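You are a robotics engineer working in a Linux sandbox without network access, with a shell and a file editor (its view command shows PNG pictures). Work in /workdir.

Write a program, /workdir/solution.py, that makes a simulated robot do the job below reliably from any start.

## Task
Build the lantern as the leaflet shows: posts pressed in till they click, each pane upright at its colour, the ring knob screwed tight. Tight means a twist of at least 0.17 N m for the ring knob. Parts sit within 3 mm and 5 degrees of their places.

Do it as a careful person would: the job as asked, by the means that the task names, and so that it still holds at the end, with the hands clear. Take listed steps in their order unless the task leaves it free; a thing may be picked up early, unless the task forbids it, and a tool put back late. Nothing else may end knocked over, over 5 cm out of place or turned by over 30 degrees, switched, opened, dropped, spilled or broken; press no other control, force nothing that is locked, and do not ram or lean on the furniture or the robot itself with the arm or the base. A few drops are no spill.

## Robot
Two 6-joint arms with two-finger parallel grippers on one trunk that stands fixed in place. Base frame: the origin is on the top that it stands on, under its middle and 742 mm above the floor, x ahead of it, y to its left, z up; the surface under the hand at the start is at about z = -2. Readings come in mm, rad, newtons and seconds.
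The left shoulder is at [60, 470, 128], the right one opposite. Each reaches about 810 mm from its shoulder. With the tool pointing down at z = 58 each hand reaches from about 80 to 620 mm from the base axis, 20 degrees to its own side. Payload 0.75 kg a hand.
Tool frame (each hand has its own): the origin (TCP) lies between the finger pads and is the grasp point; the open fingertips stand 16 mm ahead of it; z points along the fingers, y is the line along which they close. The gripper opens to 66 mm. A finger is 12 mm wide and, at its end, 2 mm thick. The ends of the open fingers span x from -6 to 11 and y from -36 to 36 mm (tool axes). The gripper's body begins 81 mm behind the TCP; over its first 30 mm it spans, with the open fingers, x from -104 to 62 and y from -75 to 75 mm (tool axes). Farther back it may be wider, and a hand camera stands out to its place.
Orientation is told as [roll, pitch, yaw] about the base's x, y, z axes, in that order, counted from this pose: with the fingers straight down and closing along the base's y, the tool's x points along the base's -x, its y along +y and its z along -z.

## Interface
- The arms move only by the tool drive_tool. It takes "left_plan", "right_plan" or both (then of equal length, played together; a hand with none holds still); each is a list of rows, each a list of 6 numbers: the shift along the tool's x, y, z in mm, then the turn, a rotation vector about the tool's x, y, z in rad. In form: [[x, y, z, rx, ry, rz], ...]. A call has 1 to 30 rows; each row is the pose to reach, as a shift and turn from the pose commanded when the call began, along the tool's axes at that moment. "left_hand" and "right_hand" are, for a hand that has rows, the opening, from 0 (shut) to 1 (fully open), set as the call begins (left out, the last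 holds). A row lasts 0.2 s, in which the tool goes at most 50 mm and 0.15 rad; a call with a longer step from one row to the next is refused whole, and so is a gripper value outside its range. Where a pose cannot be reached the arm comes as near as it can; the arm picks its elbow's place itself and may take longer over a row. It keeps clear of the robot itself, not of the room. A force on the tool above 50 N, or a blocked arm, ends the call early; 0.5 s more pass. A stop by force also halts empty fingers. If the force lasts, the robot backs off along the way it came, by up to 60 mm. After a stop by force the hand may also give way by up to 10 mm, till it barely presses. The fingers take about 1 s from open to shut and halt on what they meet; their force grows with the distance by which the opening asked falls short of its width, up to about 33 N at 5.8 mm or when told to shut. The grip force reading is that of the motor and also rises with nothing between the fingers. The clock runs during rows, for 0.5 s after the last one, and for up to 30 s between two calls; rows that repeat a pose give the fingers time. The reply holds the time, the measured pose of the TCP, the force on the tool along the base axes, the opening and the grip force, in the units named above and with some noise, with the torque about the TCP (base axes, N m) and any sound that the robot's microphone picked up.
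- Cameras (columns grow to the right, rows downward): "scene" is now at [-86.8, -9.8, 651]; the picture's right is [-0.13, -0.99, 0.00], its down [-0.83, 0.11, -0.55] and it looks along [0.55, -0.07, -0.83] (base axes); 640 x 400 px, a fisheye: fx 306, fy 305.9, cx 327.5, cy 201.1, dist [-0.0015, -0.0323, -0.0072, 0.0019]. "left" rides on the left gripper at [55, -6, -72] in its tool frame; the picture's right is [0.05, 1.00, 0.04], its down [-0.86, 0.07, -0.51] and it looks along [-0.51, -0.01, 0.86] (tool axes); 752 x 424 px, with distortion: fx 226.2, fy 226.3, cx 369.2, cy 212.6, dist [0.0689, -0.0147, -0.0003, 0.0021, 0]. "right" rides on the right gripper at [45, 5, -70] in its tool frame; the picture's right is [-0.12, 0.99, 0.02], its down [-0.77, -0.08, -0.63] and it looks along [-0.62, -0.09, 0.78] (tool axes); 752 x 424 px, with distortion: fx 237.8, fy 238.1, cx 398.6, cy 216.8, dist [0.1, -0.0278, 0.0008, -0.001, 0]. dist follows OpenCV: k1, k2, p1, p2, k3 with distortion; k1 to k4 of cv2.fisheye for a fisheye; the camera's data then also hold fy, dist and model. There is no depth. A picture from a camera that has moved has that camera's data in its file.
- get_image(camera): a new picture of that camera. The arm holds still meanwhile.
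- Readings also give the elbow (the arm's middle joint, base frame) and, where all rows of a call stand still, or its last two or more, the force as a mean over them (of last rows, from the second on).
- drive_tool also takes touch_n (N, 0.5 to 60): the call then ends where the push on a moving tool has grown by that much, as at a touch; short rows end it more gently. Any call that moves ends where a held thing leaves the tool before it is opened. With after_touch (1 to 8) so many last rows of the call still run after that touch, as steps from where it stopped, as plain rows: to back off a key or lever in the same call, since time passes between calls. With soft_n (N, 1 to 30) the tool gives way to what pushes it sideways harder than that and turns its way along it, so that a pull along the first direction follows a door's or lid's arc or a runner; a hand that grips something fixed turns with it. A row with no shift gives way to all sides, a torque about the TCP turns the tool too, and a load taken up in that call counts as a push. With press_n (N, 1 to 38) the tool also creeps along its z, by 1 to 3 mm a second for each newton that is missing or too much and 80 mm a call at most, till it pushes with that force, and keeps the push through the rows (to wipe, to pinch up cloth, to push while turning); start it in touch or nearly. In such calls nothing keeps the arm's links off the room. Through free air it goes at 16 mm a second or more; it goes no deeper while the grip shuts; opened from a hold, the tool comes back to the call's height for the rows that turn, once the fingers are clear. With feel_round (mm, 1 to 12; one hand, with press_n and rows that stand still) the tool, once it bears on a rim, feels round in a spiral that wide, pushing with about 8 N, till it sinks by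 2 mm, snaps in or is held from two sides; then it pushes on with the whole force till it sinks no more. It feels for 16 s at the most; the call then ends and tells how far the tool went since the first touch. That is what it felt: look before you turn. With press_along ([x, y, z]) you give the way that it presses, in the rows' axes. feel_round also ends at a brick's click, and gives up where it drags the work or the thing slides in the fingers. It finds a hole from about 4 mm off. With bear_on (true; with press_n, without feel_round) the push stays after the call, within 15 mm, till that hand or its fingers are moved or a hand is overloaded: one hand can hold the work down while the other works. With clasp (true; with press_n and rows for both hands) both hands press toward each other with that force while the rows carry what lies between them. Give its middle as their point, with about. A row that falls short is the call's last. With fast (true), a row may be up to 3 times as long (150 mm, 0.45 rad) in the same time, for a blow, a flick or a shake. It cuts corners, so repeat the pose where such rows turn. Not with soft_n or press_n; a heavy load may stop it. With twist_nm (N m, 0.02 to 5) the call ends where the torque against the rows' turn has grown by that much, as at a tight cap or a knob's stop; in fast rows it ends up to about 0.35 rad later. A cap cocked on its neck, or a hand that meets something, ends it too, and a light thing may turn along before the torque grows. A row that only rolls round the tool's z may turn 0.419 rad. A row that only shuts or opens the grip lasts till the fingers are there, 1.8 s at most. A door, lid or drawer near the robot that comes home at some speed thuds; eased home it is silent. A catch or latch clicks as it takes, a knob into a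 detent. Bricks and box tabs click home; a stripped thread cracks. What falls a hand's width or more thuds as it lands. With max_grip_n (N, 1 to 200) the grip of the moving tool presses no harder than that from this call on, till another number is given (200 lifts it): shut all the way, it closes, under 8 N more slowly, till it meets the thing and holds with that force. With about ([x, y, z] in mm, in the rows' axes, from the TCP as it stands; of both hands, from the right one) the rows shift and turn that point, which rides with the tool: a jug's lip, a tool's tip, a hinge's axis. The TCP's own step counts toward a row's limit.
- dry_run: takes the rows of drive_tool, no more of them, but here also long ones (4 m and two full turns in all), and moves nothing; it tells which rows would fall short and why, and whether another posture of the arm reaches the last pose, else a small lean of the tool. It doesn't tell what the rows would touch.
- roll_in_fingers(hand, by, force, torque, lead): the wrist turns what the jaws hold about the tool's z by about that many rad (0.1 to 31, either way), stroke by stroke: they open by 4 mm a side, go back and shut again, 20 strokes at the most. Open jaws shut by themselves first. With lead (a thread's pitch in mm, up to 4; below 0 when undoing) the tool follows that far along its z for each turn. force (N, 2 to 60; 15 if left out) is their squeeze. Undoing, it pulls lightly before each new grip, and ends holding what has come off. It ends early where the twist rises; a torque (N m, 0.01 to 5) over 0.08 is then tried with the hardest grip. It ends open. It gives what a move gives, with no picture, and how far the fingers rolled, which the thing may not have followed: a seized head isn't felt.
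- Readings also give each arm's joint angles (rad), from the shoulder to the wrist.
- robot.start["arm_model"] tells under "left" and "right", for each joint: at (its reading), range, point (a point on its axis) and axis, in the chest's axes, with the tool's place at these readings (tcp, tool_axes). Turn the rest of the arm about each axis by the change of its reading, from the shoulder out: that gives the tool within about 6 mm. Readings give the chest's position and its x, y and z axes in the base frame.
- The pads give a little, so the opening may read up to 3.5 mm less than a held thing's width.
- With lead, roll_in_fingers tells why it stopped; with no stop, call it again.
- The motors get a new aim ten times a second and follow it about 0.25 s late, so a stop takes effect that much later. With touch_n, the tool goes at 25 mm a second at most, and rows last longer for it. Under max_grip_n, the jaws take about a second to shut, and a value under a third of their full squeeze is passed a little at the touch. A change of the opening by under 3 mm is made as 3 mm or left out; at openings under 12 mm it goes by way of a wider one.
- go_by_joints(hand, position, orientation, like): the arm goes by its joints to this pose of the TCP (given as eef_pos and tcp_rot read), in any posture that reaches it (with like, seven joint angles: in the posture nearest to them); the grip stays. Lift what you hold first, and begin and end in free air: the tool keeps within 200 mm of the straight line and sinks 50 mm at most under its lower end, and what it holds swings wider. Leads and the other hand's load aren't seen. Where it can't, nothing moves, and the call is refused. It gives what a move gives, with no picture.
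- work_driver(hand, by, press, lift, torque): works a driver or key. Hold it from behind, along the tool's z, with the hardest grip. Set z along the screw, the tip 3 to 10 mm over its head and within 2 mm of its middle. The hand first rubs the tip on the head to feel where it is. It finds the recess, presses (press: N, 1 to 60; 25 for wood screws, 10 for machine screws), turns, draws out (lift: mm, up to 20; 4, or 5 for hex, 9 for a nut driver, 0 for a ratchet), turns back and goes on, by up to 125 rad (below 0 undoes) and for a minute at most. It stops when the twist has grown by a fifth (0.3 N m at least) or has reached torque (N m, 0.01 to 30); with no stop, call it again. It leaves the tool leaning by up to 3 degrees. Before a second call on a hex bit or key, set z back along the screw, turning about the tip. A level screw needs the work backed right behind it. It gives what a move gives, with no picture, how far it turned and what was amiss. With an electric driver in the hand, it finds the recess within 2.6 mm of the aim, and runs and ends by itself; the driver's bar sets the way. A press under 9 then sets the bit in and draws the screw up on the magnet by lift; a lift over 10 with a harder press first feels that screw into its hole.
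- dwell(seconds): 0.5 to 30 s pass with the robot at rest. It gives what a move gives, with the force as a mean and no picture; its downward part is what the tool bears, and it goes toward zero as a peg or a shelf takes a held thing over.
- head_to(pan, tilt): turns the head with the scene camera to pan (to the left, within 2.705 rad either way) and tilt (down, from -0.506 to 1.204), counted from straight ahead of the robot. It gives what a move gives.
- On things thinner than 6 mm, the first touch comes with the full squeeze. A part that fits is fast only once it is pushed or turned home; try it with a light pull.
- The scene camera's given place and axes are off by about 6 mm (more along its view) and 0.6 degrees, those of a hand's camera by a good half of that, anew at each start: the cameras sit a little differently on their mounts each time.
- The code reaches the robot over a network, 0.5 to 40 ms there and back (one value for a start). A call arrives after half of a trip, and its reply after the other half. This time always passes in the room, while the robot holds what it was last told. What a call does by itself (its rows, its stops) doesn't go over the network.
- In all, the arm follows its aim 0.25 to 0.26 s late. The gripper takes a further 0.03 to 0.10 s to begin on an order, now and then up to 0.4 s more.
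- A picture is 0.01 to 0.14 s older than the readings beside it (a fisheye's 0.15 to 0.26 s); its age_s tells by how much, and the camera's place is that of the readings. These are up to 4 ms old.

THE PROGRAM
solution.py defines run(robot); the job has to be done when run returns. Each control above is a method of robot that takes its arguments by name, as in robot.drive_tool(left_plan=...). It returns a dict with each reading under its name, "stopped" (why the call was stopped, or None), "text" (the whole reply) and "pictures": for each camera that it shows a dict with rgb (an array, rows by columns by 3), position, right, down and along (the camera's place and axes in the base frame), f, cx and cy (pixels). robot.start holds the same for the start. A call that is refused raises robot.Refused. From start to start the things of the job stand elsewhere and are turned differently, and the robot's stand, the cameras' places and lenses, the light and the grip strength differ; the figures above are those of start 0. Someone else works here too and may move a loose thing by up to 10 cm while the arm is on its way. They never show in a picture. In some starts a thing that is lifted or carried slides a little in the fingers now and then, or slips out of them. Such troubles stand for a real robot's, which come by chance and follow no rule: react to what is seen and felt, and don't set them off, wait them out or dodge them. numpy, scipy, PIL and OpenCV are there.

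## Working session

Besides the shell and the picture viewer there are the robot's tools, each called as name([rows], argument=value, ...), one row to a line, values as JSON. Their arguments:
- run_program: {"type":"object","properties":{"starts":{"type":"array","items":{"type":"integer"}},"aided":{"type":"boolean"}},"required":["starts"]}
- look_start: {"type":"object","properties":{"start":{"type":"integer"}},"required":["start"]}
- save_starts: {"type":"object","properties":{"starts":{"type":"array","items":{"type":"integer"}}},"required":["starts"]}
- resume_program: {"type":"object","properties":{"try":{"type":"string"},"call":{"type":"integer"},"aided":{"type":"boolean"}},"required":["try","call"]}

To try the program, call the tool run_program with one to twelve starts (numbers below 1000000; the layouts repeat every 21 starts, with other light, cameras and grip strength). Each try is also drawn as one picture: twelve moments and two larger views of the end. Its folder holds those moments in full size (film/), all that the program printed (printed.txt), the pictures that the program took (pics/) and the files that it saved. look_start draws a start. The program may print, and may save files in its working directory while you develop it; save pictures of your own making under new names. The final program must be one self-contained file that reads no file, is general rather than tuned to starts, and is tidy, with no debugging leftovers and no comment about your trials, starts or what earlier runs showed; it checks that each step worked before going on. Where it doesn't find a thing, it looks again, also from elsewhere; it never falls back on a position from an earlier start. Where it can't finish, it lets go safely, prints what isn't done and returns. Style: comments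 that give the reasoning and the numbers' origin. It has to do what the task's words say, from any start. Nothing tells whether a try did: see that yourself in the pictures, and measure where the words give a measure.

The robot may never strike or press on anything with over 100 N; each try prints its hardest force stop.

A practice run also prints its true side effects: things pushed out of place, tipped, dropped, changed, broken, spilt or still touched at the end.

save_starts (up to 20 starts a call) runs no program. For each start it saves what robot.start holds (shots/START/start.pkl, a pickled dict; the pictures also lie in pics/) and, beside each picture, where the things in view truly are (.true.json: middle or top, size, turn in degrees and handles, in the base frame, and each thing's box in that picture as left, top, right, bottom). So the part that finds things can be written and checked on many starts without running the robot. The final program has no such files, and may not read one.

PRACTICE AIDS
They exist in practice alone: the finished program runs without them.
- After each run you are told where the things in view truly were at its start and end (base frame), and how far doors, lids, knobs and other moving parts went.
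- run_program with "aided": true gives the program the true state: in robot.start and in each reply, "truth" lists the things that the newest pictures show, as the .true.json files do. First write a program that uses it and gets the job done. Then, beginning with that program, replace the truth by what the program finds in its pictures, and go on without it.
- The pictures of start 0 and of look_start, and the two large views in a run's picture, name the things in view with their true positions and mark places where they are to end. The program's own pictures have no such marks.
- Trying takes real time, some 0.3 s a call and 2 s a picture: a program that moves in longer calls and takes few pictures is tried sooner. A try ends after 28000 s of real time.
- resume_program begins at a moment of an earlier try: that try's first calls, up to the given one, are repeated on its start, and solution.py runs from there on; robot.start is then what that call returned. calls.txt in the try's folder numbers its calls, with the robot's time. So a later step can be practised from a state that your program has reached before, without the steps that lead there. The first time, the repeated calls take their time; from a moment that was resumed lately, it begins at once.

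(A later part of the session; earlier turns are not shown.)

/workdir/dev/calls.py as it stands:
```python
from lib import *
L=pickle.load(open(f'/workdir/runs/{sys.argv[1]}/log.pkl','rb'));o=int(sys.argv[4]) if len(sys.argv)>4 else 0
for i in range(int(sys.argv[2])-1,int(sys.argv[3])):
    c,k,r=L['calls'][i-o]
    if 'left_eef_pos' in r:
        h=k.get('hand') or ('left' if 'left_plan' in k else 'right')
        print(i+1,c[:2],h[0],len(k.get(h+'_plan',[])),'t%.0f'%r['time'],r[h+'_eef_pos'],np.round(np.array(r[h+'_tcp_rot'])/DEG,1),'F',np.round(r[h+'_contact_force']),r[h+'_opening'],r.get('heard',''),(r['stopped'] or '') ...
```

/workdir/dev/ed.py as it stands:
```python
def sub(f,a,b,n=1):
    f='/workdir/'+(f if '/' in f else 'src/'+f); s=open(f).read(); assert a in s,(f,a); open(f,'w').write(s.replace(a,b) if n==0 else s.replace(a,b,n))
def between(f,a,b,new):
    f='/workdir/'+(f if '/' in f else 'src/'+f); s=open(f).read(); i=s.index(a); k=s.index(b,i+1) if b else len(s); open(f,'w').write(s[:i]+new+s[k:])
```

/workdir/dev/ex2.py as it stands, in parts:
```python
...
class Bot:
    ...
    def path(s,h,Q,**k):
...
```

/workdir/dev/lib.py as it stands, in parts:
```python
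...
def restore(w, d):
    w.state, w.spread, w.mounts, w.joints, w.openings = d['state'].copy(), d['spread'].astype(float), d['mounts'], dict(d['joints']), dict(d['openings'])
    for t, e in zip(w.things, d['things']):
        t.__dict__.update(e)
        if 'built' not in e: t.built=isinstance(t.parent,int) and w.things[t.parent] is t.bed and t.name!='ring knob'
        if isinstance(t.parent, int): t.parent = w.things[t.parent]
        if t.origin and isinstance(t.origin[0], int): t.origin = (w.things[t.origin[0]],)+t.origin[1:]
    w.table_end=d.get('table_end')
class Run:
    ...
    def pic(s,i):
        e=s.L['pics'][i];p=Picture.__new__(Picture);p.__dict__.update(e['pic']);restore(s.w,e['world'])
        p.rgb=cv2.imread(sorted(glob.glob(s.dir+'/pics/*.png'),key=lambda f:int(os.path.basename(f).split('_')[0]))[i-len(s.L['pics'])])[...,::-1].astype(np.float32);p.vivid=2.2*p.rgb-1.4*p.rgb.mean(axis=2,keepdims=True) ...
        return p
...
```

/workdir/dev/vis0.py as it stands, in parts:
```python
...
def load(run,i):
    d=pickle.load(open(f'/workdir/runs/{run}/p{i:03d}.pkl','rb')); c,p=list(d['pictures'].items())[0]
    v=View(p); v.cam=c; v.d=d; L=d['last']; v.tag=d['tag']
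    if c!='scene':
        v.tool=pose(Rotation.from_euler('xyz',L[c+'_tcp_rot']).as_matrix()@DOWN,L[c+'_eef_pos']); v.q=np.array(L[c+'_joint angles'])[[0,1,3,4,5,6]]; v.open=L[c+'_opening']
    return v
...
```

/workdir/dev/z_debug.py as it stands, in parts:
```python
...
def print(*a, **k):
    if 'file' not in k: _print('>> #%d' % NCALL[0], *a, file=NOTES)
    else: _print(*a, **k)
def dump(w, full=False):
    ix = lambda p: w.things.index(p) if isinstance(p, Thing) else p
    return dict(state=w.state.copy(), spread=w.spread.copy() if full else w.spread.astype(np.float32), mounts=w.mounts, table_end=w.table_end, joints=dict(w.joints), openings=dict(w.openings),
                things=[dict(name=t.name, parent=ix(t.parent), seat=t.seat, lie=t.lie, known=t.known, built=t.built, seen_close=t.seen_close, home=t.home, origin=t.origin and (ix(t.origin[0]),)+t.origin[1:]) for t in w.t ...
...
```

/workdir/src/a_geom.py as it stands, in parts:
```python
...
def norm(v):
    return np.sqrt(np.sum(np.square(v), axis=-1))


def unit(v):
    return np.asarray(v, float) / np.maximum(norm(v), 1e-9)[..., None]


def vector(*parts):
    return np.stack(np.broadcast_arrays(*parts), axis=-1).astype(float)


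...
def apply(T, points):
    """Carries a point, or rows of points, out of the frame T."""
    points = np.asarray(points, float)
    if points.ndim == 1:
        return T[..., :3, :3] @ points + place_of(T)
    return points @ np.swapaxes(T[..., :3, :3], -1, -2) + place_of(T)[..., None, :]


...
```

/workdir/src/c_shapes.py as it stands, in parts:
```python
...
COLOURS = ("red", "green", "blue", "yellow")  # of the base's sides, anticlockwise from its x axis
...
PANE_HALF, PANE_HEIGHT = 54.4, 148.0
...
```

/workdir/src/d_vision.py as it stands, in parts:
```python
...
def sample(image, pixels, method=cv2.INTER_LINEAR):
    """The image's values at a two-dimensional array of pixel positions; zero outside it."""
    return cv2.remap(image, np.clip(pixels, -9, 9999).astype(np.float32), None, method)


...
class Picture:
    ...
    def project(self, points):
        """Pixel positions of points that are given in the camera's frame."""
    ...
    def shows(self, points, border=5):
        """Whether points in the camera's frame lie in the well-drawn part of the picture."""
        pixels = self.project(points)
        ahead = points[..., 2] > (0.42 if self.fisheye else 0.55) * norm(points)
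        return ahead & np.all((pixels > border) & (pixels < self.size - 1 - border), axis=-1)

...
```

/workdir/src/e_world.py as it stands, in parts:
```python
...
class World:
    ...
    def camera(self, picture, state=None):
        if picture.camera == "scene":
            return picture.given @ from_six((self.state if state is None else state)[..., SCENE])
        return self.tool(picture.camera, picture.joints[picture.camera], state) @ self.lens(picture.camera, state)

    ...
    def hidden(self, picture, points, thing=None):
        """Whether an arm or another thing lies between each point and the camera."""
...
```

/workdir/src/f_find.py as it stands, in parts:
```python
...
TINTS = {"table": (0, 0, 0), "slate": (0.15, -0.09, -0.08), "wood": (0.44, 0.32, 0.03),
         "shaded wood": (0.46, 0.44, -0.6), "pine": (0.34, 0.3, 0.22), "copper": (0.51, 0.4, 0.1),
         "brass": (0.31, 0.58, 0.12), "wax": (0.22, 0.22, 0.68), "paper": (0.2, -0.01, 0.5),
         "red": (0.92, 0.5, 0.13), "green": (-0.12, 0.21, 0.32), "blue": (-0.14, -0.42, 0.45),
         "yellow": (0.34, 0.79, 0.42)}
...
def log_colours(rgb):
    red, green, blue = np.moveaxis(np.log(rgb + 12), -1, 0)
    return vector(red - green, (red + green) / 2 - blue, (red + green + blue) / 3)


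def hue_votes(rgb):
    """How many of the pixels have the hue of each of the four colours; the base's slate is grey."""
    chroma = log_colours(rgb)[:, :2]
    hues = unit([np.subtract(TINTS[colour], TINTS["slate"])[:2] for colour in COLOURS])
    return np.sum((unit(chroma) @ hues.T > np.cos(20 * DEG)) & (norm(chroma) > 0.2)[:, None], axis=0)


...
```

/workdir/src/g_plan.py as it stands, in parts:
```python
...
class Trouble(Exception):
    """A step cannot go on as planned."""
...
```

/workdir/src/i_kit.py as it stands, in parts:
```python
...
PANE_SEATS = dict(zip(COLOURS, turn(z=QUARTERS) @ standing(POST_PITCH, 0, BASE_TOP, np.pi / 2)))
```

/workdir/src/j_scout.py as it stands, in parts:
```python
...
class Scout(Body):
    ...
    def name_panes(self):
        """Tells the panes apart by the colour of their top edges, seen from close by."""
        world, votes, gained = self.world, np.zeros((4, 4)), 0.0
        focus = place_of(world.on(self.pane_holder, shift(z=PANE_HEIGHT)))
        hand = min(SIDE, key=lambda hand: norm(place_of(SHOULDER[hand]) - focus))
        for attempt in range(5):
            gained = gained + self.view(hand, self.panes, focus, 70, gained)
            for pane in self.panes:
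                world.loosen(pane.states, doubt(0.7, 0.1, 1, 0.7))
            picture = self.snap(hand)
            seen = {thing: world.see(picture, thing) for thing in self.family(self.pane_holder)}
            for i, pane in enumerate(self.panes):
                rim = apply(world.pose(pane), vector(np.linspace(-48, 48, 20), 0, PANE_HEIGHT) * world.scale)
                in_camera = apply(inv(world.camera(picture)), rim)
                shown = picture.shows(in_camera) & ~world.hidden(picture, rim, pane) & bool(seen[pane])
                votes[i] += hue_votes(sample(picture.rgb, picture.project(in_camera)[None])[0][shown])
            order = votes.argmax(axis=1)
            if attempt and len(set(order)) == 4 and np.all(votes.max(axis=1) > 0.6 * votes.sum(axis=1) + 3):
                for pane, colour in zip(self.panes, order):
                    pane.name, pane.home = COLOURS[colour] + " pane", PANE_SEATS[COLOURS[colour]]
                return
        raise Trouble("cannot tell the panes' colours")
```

```bash
cd /workdir; cat dev/lib.py; cat dev/n.sh; grep -v "saw\|look" runs/026_start90/notes.txt | cut -c1-200 | head -60
```

```text
import sys,glob,pickle,json,time,os
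os.environ['OMP_NUM_THREADS']='1';os.environ['OPENBLAS_NUM_THREADS']='1'
for f in sorted(glob.glob('/workdir/src/[a-y]_*.py')): exec(compile(open(f).read(),f,'exec'))
np.set_printoptions(suppress=True,precision=2,linewidth=200)
cv2.setNumThreads(1)
def rd(o,h): return pose(Rotation.from_euler('xyz',o[h+'_tcp_rot']).as_matrix(),o[h+'_eef_pos'])@FINGERS_DOWN
def oldrun(run):
    D=[pickle.load(open(f,'rb')) for f in sorted(glob.glob(f'/workdir/runs/{run}/p???.pkl'))]
    mounts={};truth={}
    for h in SIDE:
        M=[inv(rd(d['last'],h))@given_pose(d['pictures'][h]) for d in D if h in d['pictures']]
        mounts[h]=M[0]@from_six(np.median(to_six(inv(M[0])@np.array(M)),0)) if M else shift(50,0,-70)
    P=[]
    for d in D:
        c,p=list(d['pictures'].items())[0];J={h:inverse(h,rd(d['last'],h)) for h in SIDE}
        if c in SIDE: J[c]=inverse(c,given_pose(p)@inv(mounts[c]))
        P.append(Picture(c,p,J,{h:d['last'][h+'_opening'] for h in SIDE}));P[-1].truth=d.get('truth',[])
    return P,mounts
def shot(n):
    d=pickle.load(open(f'/workdir/shots/{n}/start.pkl','rb'));J={h:inverse(h,rd(d,h)) for h in SIDE}
    P={c:Picture(c,p,J,{h:66. for h in SIDE}) for c,p in d['pictures'].items()};tr=[]
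    for c in P:
        for t in json.load(open(f'/workdir/shots/{n}/pics/000_{c}.true.json'))['things']:
            if not any(t['name']==u['name'] and t.get('centre')==u.get('centre') for u in tr): tr.append(t)
    return P,{h:inv(rd(d,h))@P[h].given for h in SIDE},tr
def crop(pic,uv,size=(500,380),pad=10,cols=None,gamma=.7,text='',r=1.):
    lo,hi=uv.min(0)-pad,uv.max(0)+pad; c=(lo+hi)/2; k=min(np.array(size)/(hi-lo))*(1 if pic.camera=='scene' else -1)
    A=np.array([[k,0,size[0]/2-k*c[0]],[0,k,size[1]/2-k*c[1]]]); im=cv2.warpAffine((255*(pic.rgb[...,::-1]/255)**gamma).astype(np.uint8),A,size,flags=cv2.INTER_CUBIC)
    for i,p in enumerate(uv): cv2.circle(im,tuple(np.round((A[:,:2]@p+A[:,2])*16).astype(int)),int(16*r),(255,0,255) if cols is None else cols[i],-1,cv2.LINE_AA,4)
    cv2.putText(im,text,(4,14),0,.45,(0,255,255),1)
    return im
def overlay(w,pic,th,T=None,**k):
    T,s=T or w.relation(pic,th,w.state)[:2];P,n=w.visible_edges(pic,th,T,s)
    if len(P)<2: P=th.shape.points
    return crop(pic,pic.project(apply(T,P*s)),**k)
def grid(ims,cols=3,name='a'):
    ims=list(ims)
    while len(ims)%cols: ims.append(ims[0]*0)
    cv2.imwrite(f'/workdir/v/{name}.png',np.vstack([np.hstack(ims[r:r+cols]) for r in range(0,len(ims),cols)]))
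def from_truth(w,tr,dv=doubt(.7,.3,.3,.7)):
    s=[t for t in tr if t['name']=='lantern base'][0]['size'][0]/156;out=[]
    for t in tr:
        n=t['name'];lie=np.eye(4);d=dv
        if n=='lantern base': f=base_shape;a=()
        elif n=='lantern candle': f=candle_shape;a=()
        elif n.endswith(' pane'): f=pane_shape;a=();lie=shift(z=8);d=doubt(1.5,.5,1.5,1)
        elif n=='top frame': f=frame_shape;a=()
        elif n=='copper roof': f=roof_shape;a=()
        elif n=='corner post': f=post_shape;a=();lie=shift(z=24)
        elif n=='ring knob': f=knob_shape;a=();lie=shift(z=17.3)@shift(y=24)@turn(x=106*DEG);d=doubt(3,1,2,3)
        elif n=='post holder': f=holder_shape;a=(100,40,24)
        elif n=='pane holder': f=holder_shape;a=(88,60,30)
        else: continue
        th=w.add(n,f(*a));th.make=(f,a);w.put(th,None,standing(*t['centre'][:2],0,t['yaw']*DEG),d,lie);out.append(th)
    w.state[SCALE]=s;w.spread[0,0]=.003**2;w.state[TABLE]=[t for t in tr if t['name']=='lantern base'][0]['foot_top_z'][0];w.spread[1,1]=.3
    return out
def note(*a): print('  #',*a)
def mark(*a): pass
def restore(w, d):
    w.state, w.spread, w.mounts, w.joints, w.openings = d['state'].copy(), d['spread'].astype(float), d['mounts'], dict(d['joints']), dict(d['openings'])
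    for t, e in zip(w.things, d['things']):
        t.__dict__.update(e)
        if 'built' not in e: t.built=isinstance(t.parent,int) and w.things[t.parent] is t.bed and t.name!='ring knob'
        if isinstance(t.parent, int): t.parent = w.things[t.parent]
        if t.origin and isinstance(t.origin[0], int): t.origin = (w.things[t.origin[0]],)+t.origin[1:]
    w.table_end=d.get('table_end')
class Run:
    def __init__(s,name):
        from fake import Fake
        s.dir=sorted(glob.glob(f'/workdir/runs/{name}'))[-1];s.L=pickle.load(open(s.dir+'/log.pkl','rb'));s.j=Job(Fake(0));s.w=s.j.world
        s.marks=[pickle.loads(m) for m in s.L['marks']]
    def at(s,i):
        m=s.marks[i];restore(s.w,m['world']);s.j.__dict__.update(m['extra'])
        for h in SIDE: s.j.robot.T[h]=s.j.aim[h];s.j.robot.o[h]=s.w.openings[h]
        return s.j
    def pic(s,i):
        e=s.L['pics'][i];p=Picture.__new__(Picture);p.__dict__.update(e['pic']);restore(s.w,e['world'])
        p.rgb=cv2.imread(sorted(glob.glob(s.dir+'/pics/*.png'),key=lambda f:int(os.path.basename(f).split('_')[0]))[i-len(s.L['pics'])])[...,::-1].astype(np.float32);p.vivid=2.2*p.rgb-1.4*p.rgb.mean(axis=2,keepdims=True);p.grains={};p.call=e['call']
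        return p
    def bycall(s,c): return [i for i,e in enumerate(s.L['pics']) if e['call']<=c][-1]
def topview(w,text='',k=.33):
    im=np.full((300,480,3),255,np.uint8);P=lambda p:np.c_[240-k*p[:,1],245-k*p[:,0]].round().astype(np.int32)
    for h in SIDE: cv2.circle(im,tuple(P(place_of(SHOULDER[h])[None])[0]),int(430*k),(200,200,200),1);cv2.polylines(im,[P(oblong(150,102,0)+[12,SHOULDER[h][1,3],0])],True,(90,90,90))
    cv2.circle(im,(240,245),int(56*k),(90,90,90),1)
    for t in w.known():
        p=P(apply(w.pose(t),t.shape.corners*w.size(t)));cv2.polylines(im,[cv2.convexHull(p)],True,(0,0,200) if t.name=='base' else (160,60,0))
        if t.parent is None: cv2.putText(im,t.name.split()[-1][:5] if 'holder' not in t.name else '',tuple((p.mean(0)-[14,-3]).astype(int)),0,.35,(0,0,0))
    cv2.putText(im,text,(4,16),0,.6,(0,0,0));return im
#!/bin/bash
# n.sh RUN from to [width]: the notes between two calls
awk -v a=$2 -v b=$3 '{n=$1; if ($1==">>") n=$2; if (n !~ /^#/) next; sub(/#/,"",n); if (n+0>=a && n+0<=b) print}' /workdir/runs/$1/notes.txt | grep -v 'glance\|TROUBLE' | sed 's/  */ /g' | cut -c1-${4:-150}
  #11 spotted base [276.04   4.89  -3.96] 0.72
  #11 spotted top frame [278.11 413.09  -3.9 ] 0.97
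  #11 spotted candle [112.11  55.85  -4.1 ] 0.97
  #11 spotted post holder [425.38 174.49  -4.41] 0.92
  #11 spotted pane holder [ 292.39 -243.98   -4.84] 0.75
  #11 spotted roof [  59.42 -238.49   -4.48] 0.86
  #11 spotted ring knob [260.59 164.52  12.66] 0.72
  #11 leaflet [439.47 -82.16   0.  ] -103.74363575196425 [ 289.08 -697.05    0.  ]
>> #59 trying again: cannot tell the panes' colours
  #59 TROUBLE Traceback (most recent call last):
  File "solution.py", line 2103, in persist
    return step(*arguments)
  File "solution.py", line 1591, in name_panes
    raise Trouble("cannot tell the panes' colours")
<run_path>.Trouble: cannot tell the panes' colours

>> #73 trying again: cannot tell the panes' colours
  #73 TROUBLE Traceback (most recent call last):
  File "solution.py", line 2103, in persist
    return step(*arguments)
  File "solution.py", line 1591, in name_panes
    raise Trouble("cannot tell the panes' colours")
<run_path>.Trouble: cannot tell the panes' colours

>> #85 trying again: cannot tell the panes' colours
  #85 TROUBLE Traceback (most recent call last):
  File "solution.py", line 2103, in persist
    return step(*arguments)
  File "solution.py", line 1591, in name_panes
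    raise Trouble("cannot tell the panes' colours")
<run_path>.Trouble: cannot tell the panes' colours

>> #97 trying again: cannot tell the panes' colours
  #97 TROUBLE Traceback (most recent call last):
  File "solution.py", line 2103, in persist
    return step(*arguments)
  File "solution.py", line 1591, in name_panes
    raise Trouble("cannot tell the panes' colours")
<run_path>.Trouble: cannot tell the panes' colours

>> #108 trying again: cannot tell the panes' colours
  #108 TROUBLE Traceback (most recent call last):
  File "solution.py", line 2103, in persist
    return step(*arguments)
  File "solution.py", line 1591, in name_panes
    raise Trouble("cannot tell the panes' colours")
<run_path>.Trouble: cannot tell the panes' colours

>> #120 trying again: cannot tell the panes' colours
  #120 TROUBLE Traceback (most recent call last):
  File "solution.py", line 2103, in persist
    return step(*arguments)
  File "solution.py", line 1591, in name_panes
    raise Trouble("cannot tell the panes' colours")
<run_path>.Trouble: cannot tell the panes' colours

>> #131 trying again: cannot tell the panes' colours
  #131 TROUBLE Traceback (most recent call last):
  File "solution.py", line 2103, in persist
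    return step(*arguments)
```

```bash
cd /workdir/dev; cat > t48.py <<'E'
from lib import *
r=Run('026_start90')
for f in r.L['fits']:
    c=r.L['pics'][f[0]]['call']
    if c<75 and 'pane' in r.w.things[f[1]].name: print(c,r.L['pics'][f[0]]['pic']['camera'][0],f[1],r.w.things[f[1]].name[5:],int(f[2]),'%.2f'%f[3],end=' | ')
E
python t48.py; python show.py 026_start90 "pane holder" 11 51 53 55 57 59
```

```text
11 s 16 holder 0 0.75 | 17 l 16 holder 0 0.88 | 24 l 16 holder 1 1.00 | 26 l 16 holder 0 0.89 | 31 r 16 holder 0 0.92 | 42 r 16 holder 0 0.95 | 44 r 16 holder 0 0.89 | 50 r 7  0 0.92 | 50 r 8  0 0.68 | 50 r 9  0 0.95 | 50 r 10  0 0.92 | 52 r 7  0 0.89 | 52 r 8  0 0.97 | 52 r 9  0 0.96 | 52 r 10  0 0.94 | 54 r 16 holder 0 0.96 | 54 r 7  0 0.90 | 54 r 8  0 0.92 | 54 r 9  0 0.95 | 54 r 10  0 0.80 | 57 r 16 holder 0 0.87 | 57 r 7  0 0.95 | 57 r 8  0 0.98 | 57 r 9  0 0.86 | 57 r 10  0 0.92 | 59 r 7  0 0.98 | 59 r 8  0 0.66 | 59 r 9  0 0.85 | 59 r 10  0 0.82 | 64 r 16 holder 0 0.85 | 64 r 7  0 0.89 | 64 r 8  0 0.73 | 64 r 9  0 0.90 | 64 r 10  0 0.92 | 66 r 7  1 1.00 | 66 r 8  0 0.91 | 66 r 9  0 0.83 | 66 r 10  0 0.94 | 68 r 16 holder 0 0.84 | 68 r 7  0 0.95 | 68 r 8  0 0.93 | 68 r 9  0 0.74 | 68 r 10  0 0.81 | 70 r 7  0 0.95 | 70 r 8  0 0.94 | 70 r 9  0 0.95 | 70 r 10  0 0.92 | 73 r 7  0 0.92 | 73 r 8  1 1.00 | 73 r 9  0 0.96 | 73 r 10  0 0.92 | 
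```

View /workdir/v/a.png

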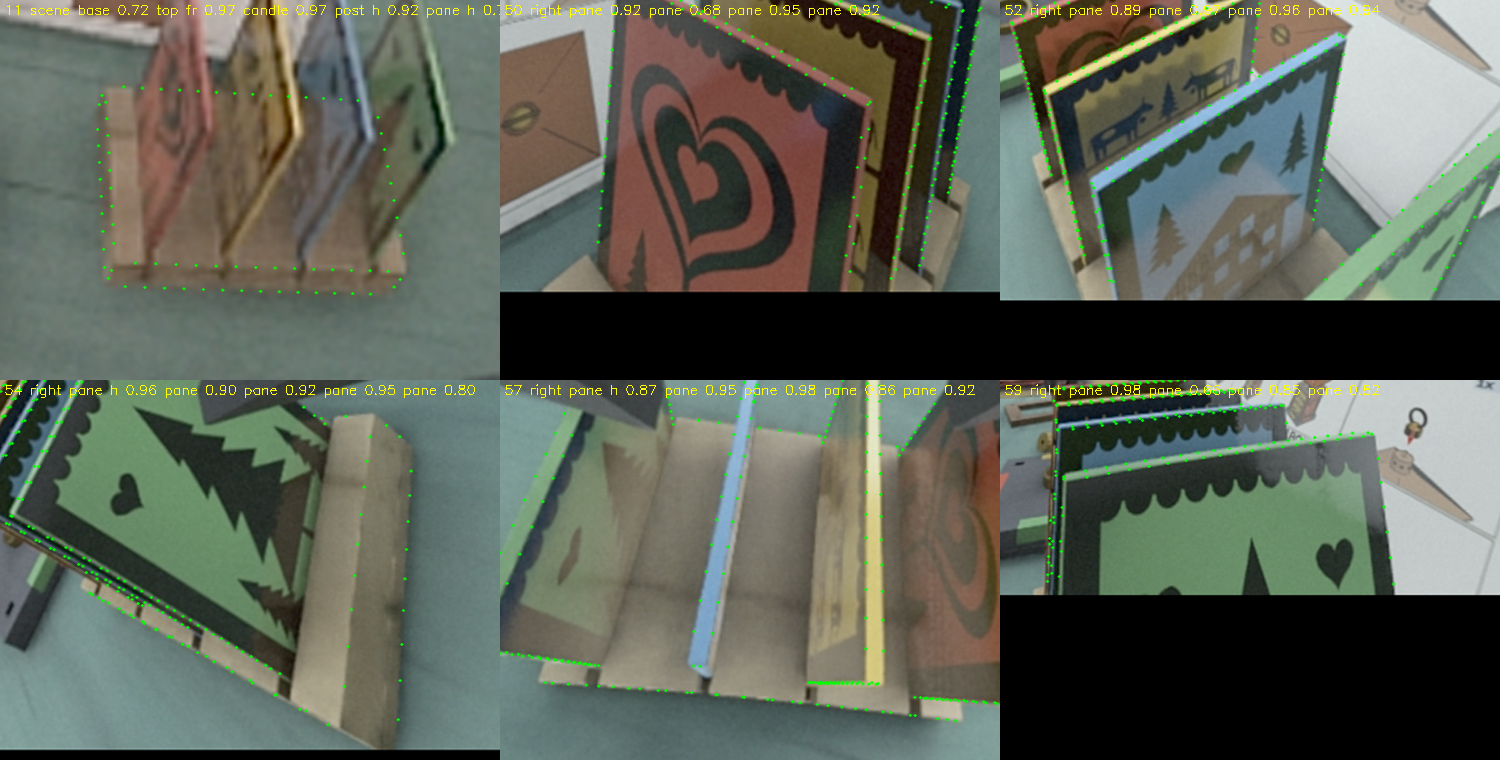

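```bash
cd /workdir/dev; grep -n "def hue_votes" -B6 -A14 ../src/*.py | cut -d: -f2- | cut -c1-170; cat > t48.py <<'E'
from lib import *
import sys
def rims(run):
    r=Run(run);w=r.w;out={}
    for f in r.L['fits']:
        i,k,ok,m,n,s,(T,sc)=f
        e=r.L['pics'][i]
        if e['call']<70 and k in (7,8,9,10) and e['pic']['camera']!='scene' and m>.6:
            p=r.pic(i);pane=w.things[k]
            ic=apply(T,vector(np.linspace(-48,48,20),0,PANE_HEIGHT)*sc);rim=apply(w.camera(p),ic)
            sh=p.shows(ic)&~w.hidden(p,rim,pane)
            out.setdefault(k,[]).append(sample(p.rgb,p.project(ic)[None])[0][sh])
    restore(w,r.L['pics'][-1]['world'])
    return {k:(w.things[k].name,v) for k,v in out.items()}
if __name__=='__main__':
  for k,(n,v) in rims('026_start90').items():
    print(k,n,[(np.median(a,0).round().tolist(),hue_votes(a).tolist()) for a in v if len(a)][:6])
E
python t48.py
```

```text
../src/f_find.py-14-

../src/f_find.py-16-    red, green, blue = np.moveaxis(np.log(rgb + 12), -1, 0)
../src/f_find.py-17-    return vector(red - green, (red + green) / 2 - blue, (red + green + blue) / 3)
../src/f_find.py-18-
../src/f_find.py-19-
20:def hue_votes(rgb):
../src/f_find.py-21-    """How many of the pixels have the hue of each of the four colours; the base's slate is grey."""
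, :2]
2] for colour in COLOURS])
, None], axis=0)
../src/f_find.py-25-
../src/f_find.py-26-

../src/f_find.py-28-    """The picture's colours in the terms of TINTS."""
../src/f_find.py-29-    image = log_colours(cv2.GaussianBlur(picture.rgb, (0, 0), 0.7))
../src/f_find.py-30-    ground = vector(*combinations(np.arange(-50, 500, 15), np.arange(-500, 500, 15)), world.table)
../src/f_find.py-31-    in_camera = apply(inv(world.camera(picture)), ground)
../src/f_find.py-32-    seen = picture.shows(in_camera) & ~world.hidden(picture, ground)
../src/f_find.py-33-    values = sample(image, picture.project(in_camera[seen])[None])[0] if seen.any() else image.reshape(-1, 3)
, 0] <= np.percentile(values[:, 0], 75)], axis=0)
7 pane [([71.0, 90.0, 76.0], [0, 0, 0, 0]), ([116.0, 163.0, 119.0], [0, 0, 0, 0]), ([124.0, 160.0, 136.0], [0, 0, 0, 0]), ([93.0, 134.0, 93.0], [0, 3, 0, 0]), ([123.0, 163.0, 129.0], [0, 0, 0, 0]), ([146.0, 193.0, 150.0], [0, 0, 0, 0])]
8 pane [([32.0, 45.0, 55.0], [0, 0, 20, 0]), ([117.0, 169.0, 215.0], [0, 0, 20, 0]), ([55.0, 77.0, 92.0], [0, 0, 20, 0]), ([118.0, 161.0, 200.0], [0, 0, 20, 0]), ([30.0, 49.0, 60.0], [0, 0, 20, 0]), ([95.0, 127.0, 150.0], [0, 0, 20, 0])]
9 pane [([160.0, 150.0, 105.0], [0, 0, 0, 20]), ([227.0, 211.0, 118.0], [0, 0, 0, 16]), ([99.0, 95.0, 65.0], [0, 0, 0, 17]), ([213.0, 210.0, 145.0], [0, 0, 0, 17]), ([112.0, 107.0, 73.0], [0, 0, 0, 19]), ([194.0, 190.0, 133.0], [0, 0, 0, 20])]
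10 pane [([136.0, 80.0, 74.0], [20, 0, 0, 0]), ([193.0, 117.0, 108.0], [20, 0, 0, 0]), ([84.0, 57.0, 43.0], [19, 0, 0, 1]), ([203.0, 141.0, 137.0], [13, 0, 0, 0]), ([91.0, 57.0, 44.0], [18, 0, 0, 1]), ([113.0, 77.0, 67.0], [20, 0, 0, 0])]
```

```bash
cd /workdir/dev; sed -n 1,27p ../src/f_find.py; grep -n "hue_votes" -B14 -A8 ../src/[k-m]_*.py | cut -d- -f3- | cut -c1-170; cat > t49.py <<'E'
from t48 import *
D={}
for run in sorted(glob.glob('/workdir/runs/02[2-6]_start*')):
    run=os.path.basename(run)
    try: D[run]=rims(run)
    except Exception as e: print(run,repr(e)[:60])
pickle.dump(D,open('/workdir/v/rims.pkl','wb'))
E
timeout 560 python t49.py
```

```text
# ----------------------------------------------------------------------------
# Finding a thing anywhere on the table, by its colours and then its edges
# ----------------------------------------------------------------------------

# Each material's redness, yellowness and brightness as logarithms of ratios, less the table's.
# Taken against the table they hardly change with the light or the camera.
TINTS = {"table": (0, 0, 0), "slate": (0.15, -0.09, -0.08), "wood": (0.44, 0.32, 0.03),
         "shaded wood": (0.46, 0.44, -0.6), "pine": (0.34, 0.3, 0.22), "copper": (0.51, 0.4, 0.1),
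         "brass": (0.31, 0.58, 0.12), "wax": (0.22, 0.22, 0.68), "paper": (0.2, -0.01, 0.5),
         "red": (0.92, 0.5, 0.13), "green": (-0.12, 0.21, 0.32), "blue": (-0.14, -0.42, 0.45),
         "yellow": (0.34, 0.79, 0.42)}
TABLE_AREA = (-260, 660), (-760, 600)  # all that the arms can reach


def log_colours(rgb):
    red, green, blue = np.moveaxis(np.log(rgb + 12), -1, 0)
    return vector(red - green, (red + green) / 2 - blue, (red + green + blue) / 3)


def hue_votes(rgb):
    """How many of the pixels have the hue of each of the four colours; the base's slate is grey."""
    chroma = log_colours(rgb)[:, :2]
    hues = unit([np.subtract(TINTS[colour], TINTS["slate"])[:2] for colour in COLOURS])
    return np.sum((unit(chroma) @ hues.T > np.cos(20 * DEG)) & (norm(chroma) > 0.2)[:, None], axis=0)


def tints(world, picture):
```

```bash
cd /workdir/dev; cat > t50.py <<'E'
from lib import *
D=pickle.load(open('/workdir/v/rims.pkl','rb'))
ref=np.array([TINTS[c][:2] for c in COLOURS]);ref0=ref-TINTS['slate'][:2];ref=ref-ref.mean(0)
ang=lambda v:np.degrees(np.arctan2(v[...,1],v[...,0]))
print(COLOURS,ang(ref0),ang(ref))
A=[];B=[]
for run,d in D.items():
    names=[d[k][0].split()[0] for k in sorted(d)]
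    if run.endswith('90'): names=['green','blue','yellow','red']
    for nv in (2,5):
        px=[np.vstack(d[k][1][:nv]) for k in sorted(d)]
        if min(map(len,px))<10: continue
        ch=np.array([np.median(log_colours(p)[:,:2],0) for p in px])
        o=[names.index(c) for c in COLOURS];ch=ch[o]
        A.append((ang(ch)-ang(ref0)+180)%360-180);B.append((ang(ch-ch.mean(0))-ang(ref)+180)%360-180)
        if abs(B[-1]).max()>12: print(run,nv,B[-1],norm(ch-ch.mean(0)))
print(len(A));print(np.percentile(A,[0,5,50,95,100],axis=0));print(np.percentile(B,[0,5,50,95,100],axis=0))
E
python t50.py
```

```text
('red', 'green', 'blue', 'yellow') [  37.46  131.99 -131.31   77.82] [  18.95 -170.79 -119.48   80.18]Traceback (most recent call last):
  File "/workdir/dev/t50.py", line 12, in <module>
    if min(map(len,px))<10: continue
       ~~~^^^^^^^^^^^^^
ValueError: min() iterable argument is empty
```

```bash
cd /workdir/dev; sed -i 's/^for run,d in D.items():/for run,d in D.items():\n    if len(d)<4: continue/' t50.py; python t50.py
```

```text
('red', 'green', 'blue', 'yellow') [  37.46  131.99 -131.31   77.82] [  18.95 -170.79 -119.48   80.18]
023_start53 2 [-13.71 -10.18  -1.74  -5.94] [0.59 0.37 0.75 0.6 ]
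023_start53 5 [-13.71 -10.18  -1.74  -5.94] [0.59 0.37 0.75 0.6 ]
023_start56 2 [ -2.64 -30.53   0.8  -15.95] [0.35 0.23 0.54 0.32]
023_start56 5 [ -2.64 -30.53   0.8  -15.95] [0.35 0.23 0.54 0.32]
023_start58 2 [ 8.02 13.83 -1.89 -0.86] [0.47 0.18 0.63 0.4 ]
023_start58 5 [ 8.02 13.83 -1.89 -0.86] [0.47 0.18 0.63 0.4 ]
023_start61 2 [-6.47 14.46  4.89  0.87] [0.41 0.34 0.35 0.37]
024_start64 2 [14.12 -7.57  3.08  2.12] [0.64 0.29 0.62 0.21]
024_start64 5 [14.12 -7.57  3.08  2.12] [0.64 0.29 0.62 0.21]
024_start70 2 [-15.05 -22.2    0.33  -6.19] [0.45 0.28 0.61 0.46]
024_start70 5 [-15.05 -22.2    0.33  -6.19] [0.45 0.28 0.61 0.46]
024_start71 2 [-13.81 -18.32   1.21   6.5 ] [0.6  0.31 0.67 0.49]
024_start71 5 [-13.81 -18.32   1.21   6.5 ] [0.6  0.31 0.67 0.49]
024_start74 2 [-15.39 -12.76   2.62  -3.7 ] [0.39 0.27 0.47 0.39]
024_start74 5 [-15.39 -12.76   2.62  -3.7 ] [0.39 0.27 0.47 0.39]
025_start69 2 [ -6.35 -22.09   2.54 -12.81] [0.38 0.28 0.46 0.29]
025_start69 5 [ -6.35 -22.09   2.54 -12.81] [0.38 0.28 0.46 0.29]
025_start78 2 [-10.77 -13.34   2.39  -1.6 ] [0.48 0.32 0.5  0.36]
025_start78 5 [-10.77 -13.34   2.39  -1.6 ] [0.48 0.32 0.5  0.36]
025_start81 2 [ -8.73 -16.36   1.13  -5.19] [0.44 0.26 0.6  0.43]
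025_start81 5 [ -8.73 -16.36   1.13  -5.19] [0.44 0.26 0.6  0.43]
025_start86 2 [ 10.67 -18.04   4.39  -3.28] [0.42 0.24 0.37 0.09]
025_start86 5 [ 10.67 -18.04   4.39  -3.28] [0.42 0.24 0.37 0.09]
026_start89 2 [-14.43 -12.95   4.03  -6.98] [0.38 0.27 0.58 0.5 ]
026_start91 2 [-23.37 -48.24   0.12 -17.01] [0.23 0.19 0.43 0.3 ]
026_start91 5 [-23.37 -48.24   0.12 -17.01] [0.23 0.19 0.43 0.3 ]
026_start92 2 [-12.29   3.73  -3.6    5.27] [0.41 0.13 0.6  0.48]
026_start92 5 [-12.29   3.73  -3.6    5.27] [0.41 0.13 0.6  0.48]
026_start94 2 [-15.05   6.43   9.2    0.64] [0.46 0.36 0.63 0.66]
026_start94 5 [-15.05   6.43   9.2    0.64] [0.46 0.36 0.63 0.66]
026_start95 2 [-26.23   2.28   6.35  -5.84] [0.22 0.18 0.42 0.47]
026_start95 5 [-26.23   2.28   6.35  -5.84] [0.22 0.18 0.42 0.47]
026_start98 2 [  3.34 -15.28   2.47  -4.7 ] [0.47 0.26 0.57 0.31]
026_start98 5 [  3.34 -15.28   2.47  -4.7 ] [0.47 0.26 0.57 0.31]
96
[[-15.23 -27.3  -13.58 -23.57]
 [ -9.68 -13.57  -7.05  -7.13]
 [ -1.74   6.06   1.74  -0.17]
 [  5.58  22.86  21.29   6.88]
 [ 10.67  33.46  26.31   8.34]]
[[-26.23 -48.24  -4.85 -17.01]
 [-15.39 -22.2   -3.6  -12.81]
 [ -1.71  -5.34   1.67  -2.62]
 [  8.02   7.22   6.35   4.77]
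 [ 14.12  14.46   9.2    6.5 ]]
```

```bash
cd /workdir/dev; cat > t50.py <<'E'
from lib import *
D=pickle.load(open('/workdir/v/rims.pkl','rb'))
ref=np.array([TINTS[c][:2] for c in COLOURS])
M=[]
for run,d in D.items():
    if len(d)<4: continue
    names=[d[k][0].split()[0] for k in sorted(d)]
    if run.endswith('90'): names=['green','blue','yellow','red']
    for nv in (1,2,5):
        px=[np.vstack(d[k][1][:nv]) for k in sorted(d)]
        if min(map(len,px))<10: continue
        ch=np.array([np.mean(log_colours(p)[:,:2],0) for p in px])
        i,j=np.triu_indices(4,1)
        def worst(o):
            r=ref[list(o)];return np.min(np.sum((ch[i]-ch[j])*unit(r[i]-r[j]),1))
        best=max(itertools.permutations(range(4)),key=worst)
        ok=[COLOURS[k] for k in best]==names
        M.append((nv,worst(best)))
        if not ok or worst(best)<.2: print(run,nv,ok,'%.2f'%worst(best))
M=np.array(M)
for nv in (1,2,5): print(nv,(M[:,0]==nv).sum(),np.percentile(M[M[:,0]==nv,1],[0,5,50,100]))
E
python t50.py
```

```text
1 39 [0.25 0.28 0.44 0.69]
2 48 [0.28 0.35 0.47 0.65]
5 48 [0.31 0.35 0.47 0.65]
```

```bash
cd /workdir/dev; cat > e_tmp.py <<'E'
from ed import *
between('f_find.py','def hue_votes','def tints','''def share_colours(patches):
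    """Deals the four colours out to four patches of pixels; None if that is not clear.

    Only the differences between the patches count, in which a camera's colour cast cancels.
    """
    if min(map(len, patches)) < 10:
        return None
    seen = np.array([log_colours(patch)[:, :2].mean(axis=0) for patch in patches])
    first, second = np.triu_indices(4, 1)

    def least_contrast(colours):
        expected = np.array([TINTS[colour][:2] for colour in colours])
        return np.sum((seen[first] - seen[second]) * unit(expected[first] - expected[second]), axis=1).min()

    best = max(itertools.permutations(COLOURS), key=least_contrast)
    return best if least_contrast(best) > 0.15 else None  # a quarter of what parts the two most alike


''')
sub('j_scout.py',"world, votes, gained = self.world, np.zeros((4, 4)), 0.0","world, patches, gained = self.world, [np.zeros((0, 3))] * 4, 0.0")
between('j_scout.py',"                votes[i] +=","                return\n        raise Trouble(\"cannot tell",'''                patches[i] = np.vstack([patches[i], sample(picture.rgb, picture.project(in_camera)[None])[0][shown]])
            colours = share_colours(patches)
            if attempt and colours:
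                for pane, colour in zip(self.panes, colours):
                    pane.name, pane.home = colour + " pane", PANE_SEATS[colour]
''')
E
python e_tmp.py; tail -22 ../src/j_scout.py; ./n.sh 026_start96 335 362 170; python calls.py 026_start96 348 358
```

```text
        world, patches, gained = self.world, [np.zeros((0, 3))] * 4, 0.0
        focus = place_of(world.on(self.pane_holder, shift(z=PANE_HEIGHT)))
        hand = min(SIDE, key=lambda hand: norm(place_of(SHOULDER[hand]) - focus))
        for attempt in range(5):
            gained = gained + self.view(hand, self.panes, focus, 70, gained)
            for pane in self.panes:
                world.loosen(pane.states, doubt(0.7, 0.1, 1, 0.7))
            picture = self.snap(hand)
            seen = {thing: world.see(picture, thing) for thing in self.family(self.pane_holder)}
            for i, pane in enumerate(self.panes):
                rim = apply(world.pose(pane), vector(np.linspace(-48, 48, 20), 0, PANE_HEIGHT) * world.scale)
                in_camera = apply(inv(world.camera(picture)), rim)
                shown = picture.shows(in_camera) & ~world.hidden(picture, rim, pane) & bool(seen[pane])
                patches[i] = np.vstack([patches[i], sample(picture.rgb, picture.project(in_camera)[None])[0][shown]])
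            colours = share_colours(patches)
            if attempt and colours:
                for pane, colour in zip(self.panes, colours):
                    pane.name, pane.home = colour + " pane", PANE_SEATS[colour]
                return
        raise Trouble("cannot tell the panes' colours")


 #336 line up [ 2.18 0.21 2.26 2.21 0.15 -0.14]
 #339 settled 3 0.58
 #341 line up [ 2.29 -0.41 1.5 2.3 -1.03 -0.01]
 #342 settled 1 0.56
 #344 line up [ 2.32 -0.85 1.18 2.34 -0.75 -0.84]
 #350 settled 6 0.41
 #350 MARK lined blue pane t=623 cpu=85
 #353 dipped 5 [ -0.99 -0.81 148.48 -0.99 -1.27 148.98] 152.9 [-0.5 6.5 10.5]
 #354 drive_tool stopped in row 12 (right hand): the force on the tool passed its limit at 54 N (the readings are from after the stop); the commanded pose is now the meas
>> #354 trying again: the right arm was stopped: stopped in row 12 (right hand): the force on the tool passed its limit at 54 N (the readings are from after the stop); th
 #355 miss blue pane pic 136 right m0.20 n90 s2
 #355 miss blue pane pic 136 right m0.15 n40 s12
 #355 miss blue pane pic 136 right m0.23 n40 s10
 #361 miss base pic 137 right m0.57 n421 s47
 #361 miss blue pane pic 137 right m0.51 n84 s6
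348 go r 0 t621 [99.3, -98.8, 308.9] [   0.     7.7 -151. ] F [ 0.  4. -3.] 3.3  
349 go r 0 t622 [99.1, -100.8, 311.0] [  -0.6    8.  -151.5] F [ 1. 10.  5.] 3.3  
350 go r 0 t623 [99.3, -100.1, 309.5] [  -0.5    7.9 -151.5] F [-0. -7. -6.] 3.3  
351 go r 0 t624 [99.3, -99.1, 303.5] [  -0.7    8.1 -151.3] F [-0.  6. 10.] 3.3  
354 dr r 30 t627 [83.7, -103.1, 283.2] [  -6.4   10.8 -152.5] F [-3. -6.  2.] 4.3  stopped in row 12 (right hand): the forc
356 dr r 14 t631 [87.6, -102.9, 332.2] [  -6.7   11.4 -152.3] F [ 0. -8. -9.] 3.3  
357 dr l 30 t637 [340.3, 437.7, 375.4] [  0.1 -15.7 -21.2] F [ 6. -1.  6.] 65.7  
358 dr l 5 t639 [307.4, 479.1, 376.3] [  0.9 -15.8  -2.7] F [ 5. -0.  5.] 65.7  
```

```bash
cd /workdir/dev; cat ../src/h_motion.py; ./n.sh 026_start93 186 198 170; python calls.py 026_start93 190 196
```

```text
# ----------------------------------------------------------------------------
# Moving the soft arms
# ----------------------------------------------------------------------------

# A joint trails its aim by its friction's worth (rad), and gives to the arm's weight (rad per N m).
PLAY = np.array([0.0028, 0.009, 0.0075, 0.0035, 0.004, 0.0025])
GIVE = np.array([0, 0.0026, 0.0022, 0.015, 0.01, 0])
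LEAST_STEP = np.array([0.0007, 0.0009, 0.001, 0.002, 0.002, 0.003])  # smaller ones are lost in the readings' noise


def read_pose(reading, hand):
    return pose(Rotation.from_euler("xyz", reading[hand + "_tcp_rot"]).as_matrix(), reading[hand + "_eef_pos"]) @ FINGERS_DOWN


def short_rows(start, poses):
    """The poses, with more put in where a step is longer than a row may be."""
    rows = [start]
    for T in poses:
        way = to_six(inv(rows[-1]) @ T)
        count = 1 + int(max(norm(way[:3]) / 48, norm(way[3:]) / 0.14))
        rows.extend(rows[-1] @ from_six(np.linspace(0, way, count + 1)[1:]))
    return np.array(rows[1:])


class Body:
    """The robot's controls in terms of true poses, with the joints' friction made up for."""

    def __init__(self, robot):
        self.robot, start = robot, robot.start
        self.world = World({hand: inv(read_pose(start, hand)) @ given_pose(start["pictures"][hand]) for hand in SIDE})
        self.take_in(start)
        self.pictures = {camera: Picture(camera, data, self.world.joints, self.world.openings)
                         for camera, data in start["pictures"].items()}
        self.aim = {hand: read_pose(start, hand) for hand in SIDE}  # the commanded pose, from which rows count
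        self.aim_known = dict.fromkeys(SIDE, False)
        self.lead = {hand: np.array([-PLAY, PLAY]) for hand in SIDE}  # what it takes to move each joint down and up
        self.heard = ""

    def take_in(self, reply):
        self.reading = reply
        for hand in SIDE:
            self.world.moved(hand, inverse(hand, read_pose(reply, hand)), reply[hand + "_opening"])

    def call(self, control, **arguments):
        try:
            reply = getattr(self.robot, control)(**arguments)
        except self.robot.Refused as refusal:
            raise Trouble(f"{control} was refused: {refusal}") from None
        if "left_eef_pos" in reply:
            self.take_in(reply)
        self.heard += str(reply.get("heard", ""))
        return reply

    def snap(self, camera):
        data = self.call("get_image", camera=camera)["pictures"][camera]
        self.pictures[camera] = Picture(camera, data, self.world.joints, self.world.openings)
        return self.pictures[camera]

    def force(self, hand):
        return np.array(self.reading.get(hand + "_mean force", self.reading[hand + "_contact_force"]), float)

    def send(self, hand, aims, **options):
        """Plays commanded poses as rows. Returns whether they all ran."""
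        aims = short_rows(self.aim[hand], aims)
        for first in range(0, len(aims), 30):
            rows = aims[first:first + 30]
            reply = self.call("drive_tool", **{hand + "_plan": to_six(inv(self.aim[hand]) @ rows).round(6).tolist()}, **options)
            self.aim[hand] = rows[-1]
            if reply["stopped"] or "measured one" in reply["text"] or "out of reach" in reply["text"]:
                self.lose_aim(hand)
                return False
        return True

    def lose_aim(self, hand):
        self.aim[hand], self.aim_known[hand] = read_pose(self.reading, hand), False

    def command(self, hand, q):
        """Aims the joints at q, close by. This ends three times as exactly as rows do."""
        T = forward(hand, q)
        angles = Rotation.from_matrix((T @ FINGERS_DOWN)[:3, :3]).as_euler("xyz")
        reply = self.call("go_by_joints", hand=hand, position=place_of(T).tolist(), orientation=angles.tolist(),
                          like=np.insert(q, 2, 0).tolist())
        self.aim[hand], self.aim_known[hand] = T, True
        if reply["stopped"]:
            self.lose_aim(hand)
            raise Trouble(f"the {hand} arm was stopped: {reply['stopped']}")

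    def regain_aim(self, hand):
        """Commands, in free air, the pose that the arm has anyway, so that rows count from a known pose."""
        self.lead[hand] = np.array([-PLAY, PLAY])
        self.command(hand, self.aims_for(hand, self.world.joints[hand], 0))

    def aims_for(self, hand, wanted, sense):
        """Each joint is aimed ahead by what it takes to move it in its sense; with none, at the middle of its play."""
        lead = self.lead[hand]
        return wanted - GIVE * weight_torques(hand, wanted) + lead.mean(axis=0) + sense * (lead[1] - lead[0]) / 2

    def learn_lead(self, hand, wanted, sense, rate):
        """What a move in free air has left over corrects the lead."""
        lead = self.lead[hand] + rate * wrap(wanted - self.world.joints[hand]) * np.array([sense < 0, sense > 0])
        self.lead[hand] = np.clip(lead, np.array([-PLAY, PLAY]) - 0.015, np.array([-PLAY, PLAY]) + 0.015)

    def follow(self, hand, tools, touching=False, **options):
        """Takes the tool through true poses, a row each."""
        wanted = np.vstack([self.world.joints[hand], self.world.joints_for(hand, tools)])
        sense, last = np.zeros(wanted.shape), wanted[0]
        for i in range(1, len(wanted)):
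            moves = abs(wanted[i] - last) > LEAST_STEP
            sense[i], last = np.where(moves, np.sign(wanted[i] - last), sense[i - 1]), np.where(moves, wanted[i], last)
        sense[0] = 0.7 * sense[1]
        wanted, sense = np.vstack([wanted, wanted[-1], wanted[-1]]), np.vstack([sense, sense[-1], sense[-1]])
        if not self.send(hand, forward(hand, self.aims_for(hand, wanted, sense)), **options):
            raise Trouble(f"the {hand} arm was stopped: {self.reading['stopped']}")
        if not touching:
            self.learn_lead(hand, wanted[-1], sense[-1], 0.15 if self.aim_known[hand] else 0.6)

    def straight(self, hand, T, step=12.0, **options):
        """Takes the tool to T in a line, slowing down toward its end."""
        start = self.world.tool(hand)
        way = to_six(inv(start) @ T)
        count = int(np.ceil(np.pi / 2 * max(norm(way[:3]) / step, norm(way[3:]) / 0.1, 1)))
        self.follow(hand, start @ from_six(np.outer(np.sin(np.linspace(0, np.pi / 2, count + 1)[1:]), way)), **options)

    def nudge(self, hand, T, point, sinking=False):
        """A small, exact move, after which the point of the tool is where the pose T has it.

        The wrist's joints stick and then jump by some 0.005 rad. Those that are nearly right are
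        therefore left alone, and the three large joints make up for them.
        """
        world, now = self.world, self.world.joints[hand]
        wanted = world.joints_for(hand, T)
        wanted[3:] = np.where(abs(wanted - now) < (0.016 if sinking else 0.007), now, wanted)[3:]
        places = apply(world.tool(hand, wanted + 1e-4 * np.eye(4, 6, -1)), point)
        levers = (places[1:] - places[0]) / 1e-4
        wanted[:3] += np.linalg.solve(levers.T, apply(T, point) - places[0])
        if sinking:
            # A joint that is aimed to rise gives way at the least touch, so it is left alone if it adds little sideways.
            effects = levers * (wanted - now)[:3, None]
            wanted[:3] = np.where((effects[:, 2] > norm(effects[:, :2])) & (norm(effects[:, :2]) < 0.5), now[:3], wanted[:3])
        sense = np.sign(wanted - now) * (abs(wanted - now) > LEAST_STEP)
        self.command(hand, self.aims_for(hand, wanted, sense))
        if not sinking:
            self.learn_lead(hand, wanted, sense, 0.45)

    def settle(self, hand, T, points=((0, 0, 0),), within=0.6, tries=6):
        """Nudges the tool to T till the points that it carries are within so much sideways. Returns how far they are."""
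        for attempt in range(tries + 1):
            off = apply(self.world.tool(hand), points) - apply(T, points)
            miss = max(norm(off * [1, 1, 0.5]).max(), within * gap(self.world.tool(hand), T)[1] / DEG)
            if miss < within or attempt == tries:
                note('settled', attempt, '%.2f' % miss)
                return miss
            self.nudge(hand, T, np.mean(points, axis=0))

    def travel(self, hand, goal, opening=None):
        """Goes to the joint angles by a free way, changing the opening as it sets off."""
        space = Space(self.world, hand, max(opening or 0, self.world.openings[hand]))
        corners = space.route(goal)
        rows = np.vstack([space.between(a, b, 30 if len(space.load) else 36)[1:] for a, b in zip(corners, corners[1:])])
        options = {} if opening is None else {hand + "_hand": opening / FULL_OPENING}
        self.follow(hand, forward(hand, rows), **options)
        if not self.aim_known[hand] and space.clearance(goal[None])[0] > 10:
            self.regain_aim(hand)

    def grip(self, hand, opening, **options):
        self.send(hand, np.array([self.aim[hand]] * 2), **{hand + "_hand": min(opening / FULL_OPENING, 1.0)}, **options)


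 #186 drive_tool heard: snap
 #186 push 32 [[-0.01 -0.33 -1.91]] [ 0.49 3.37 25.01] snap
 #188 seen [-0.91 -0.79 0.25] in hand [-3.55 -0.03 -3.39 -0.6 0.93 -0.38]
 #193 final True 0.8511044071478633 [-0.19 -0. 0.76 -0.24 -0.4 0.21]
 #193 MARK done post 2 t=421 cpu=138
 #194 drive_tool left hand out of reach, approached as far as the arm can: row 12 (row 12: the arm would meet the robot's body; short by 8.0 mm and 0.035 rad)
>> #194 trying again: the left arm was stopped: None
190 dr r 2 t418 [145.5, 172.2, 151.2] [ -3.3 -43.5  93.3] F [-1. -8. -2.] 34.8  
191 dr r 15 t421 [145.1, 173.4, 206.4] [ -3.6 -43.4  93.6] F [ 1.  4. -6.] 34.8  
194 dr l 30 t428 [126.1, 401.0, 170.1] [ 71.5   8.5 -51.8] F [  4. -15.  -2.] 65.4  
195 dr l 26 t435 [306.6, 472.0, 365.8] [  3.8 -11.6   3.7] F [-4. -1. -5.] 65.6  
196 go l 0 t436 [306.6, 471.9, 365.7] [  3.8 -11.6   3.7] F [0. 0. 0.] 65.6  
```

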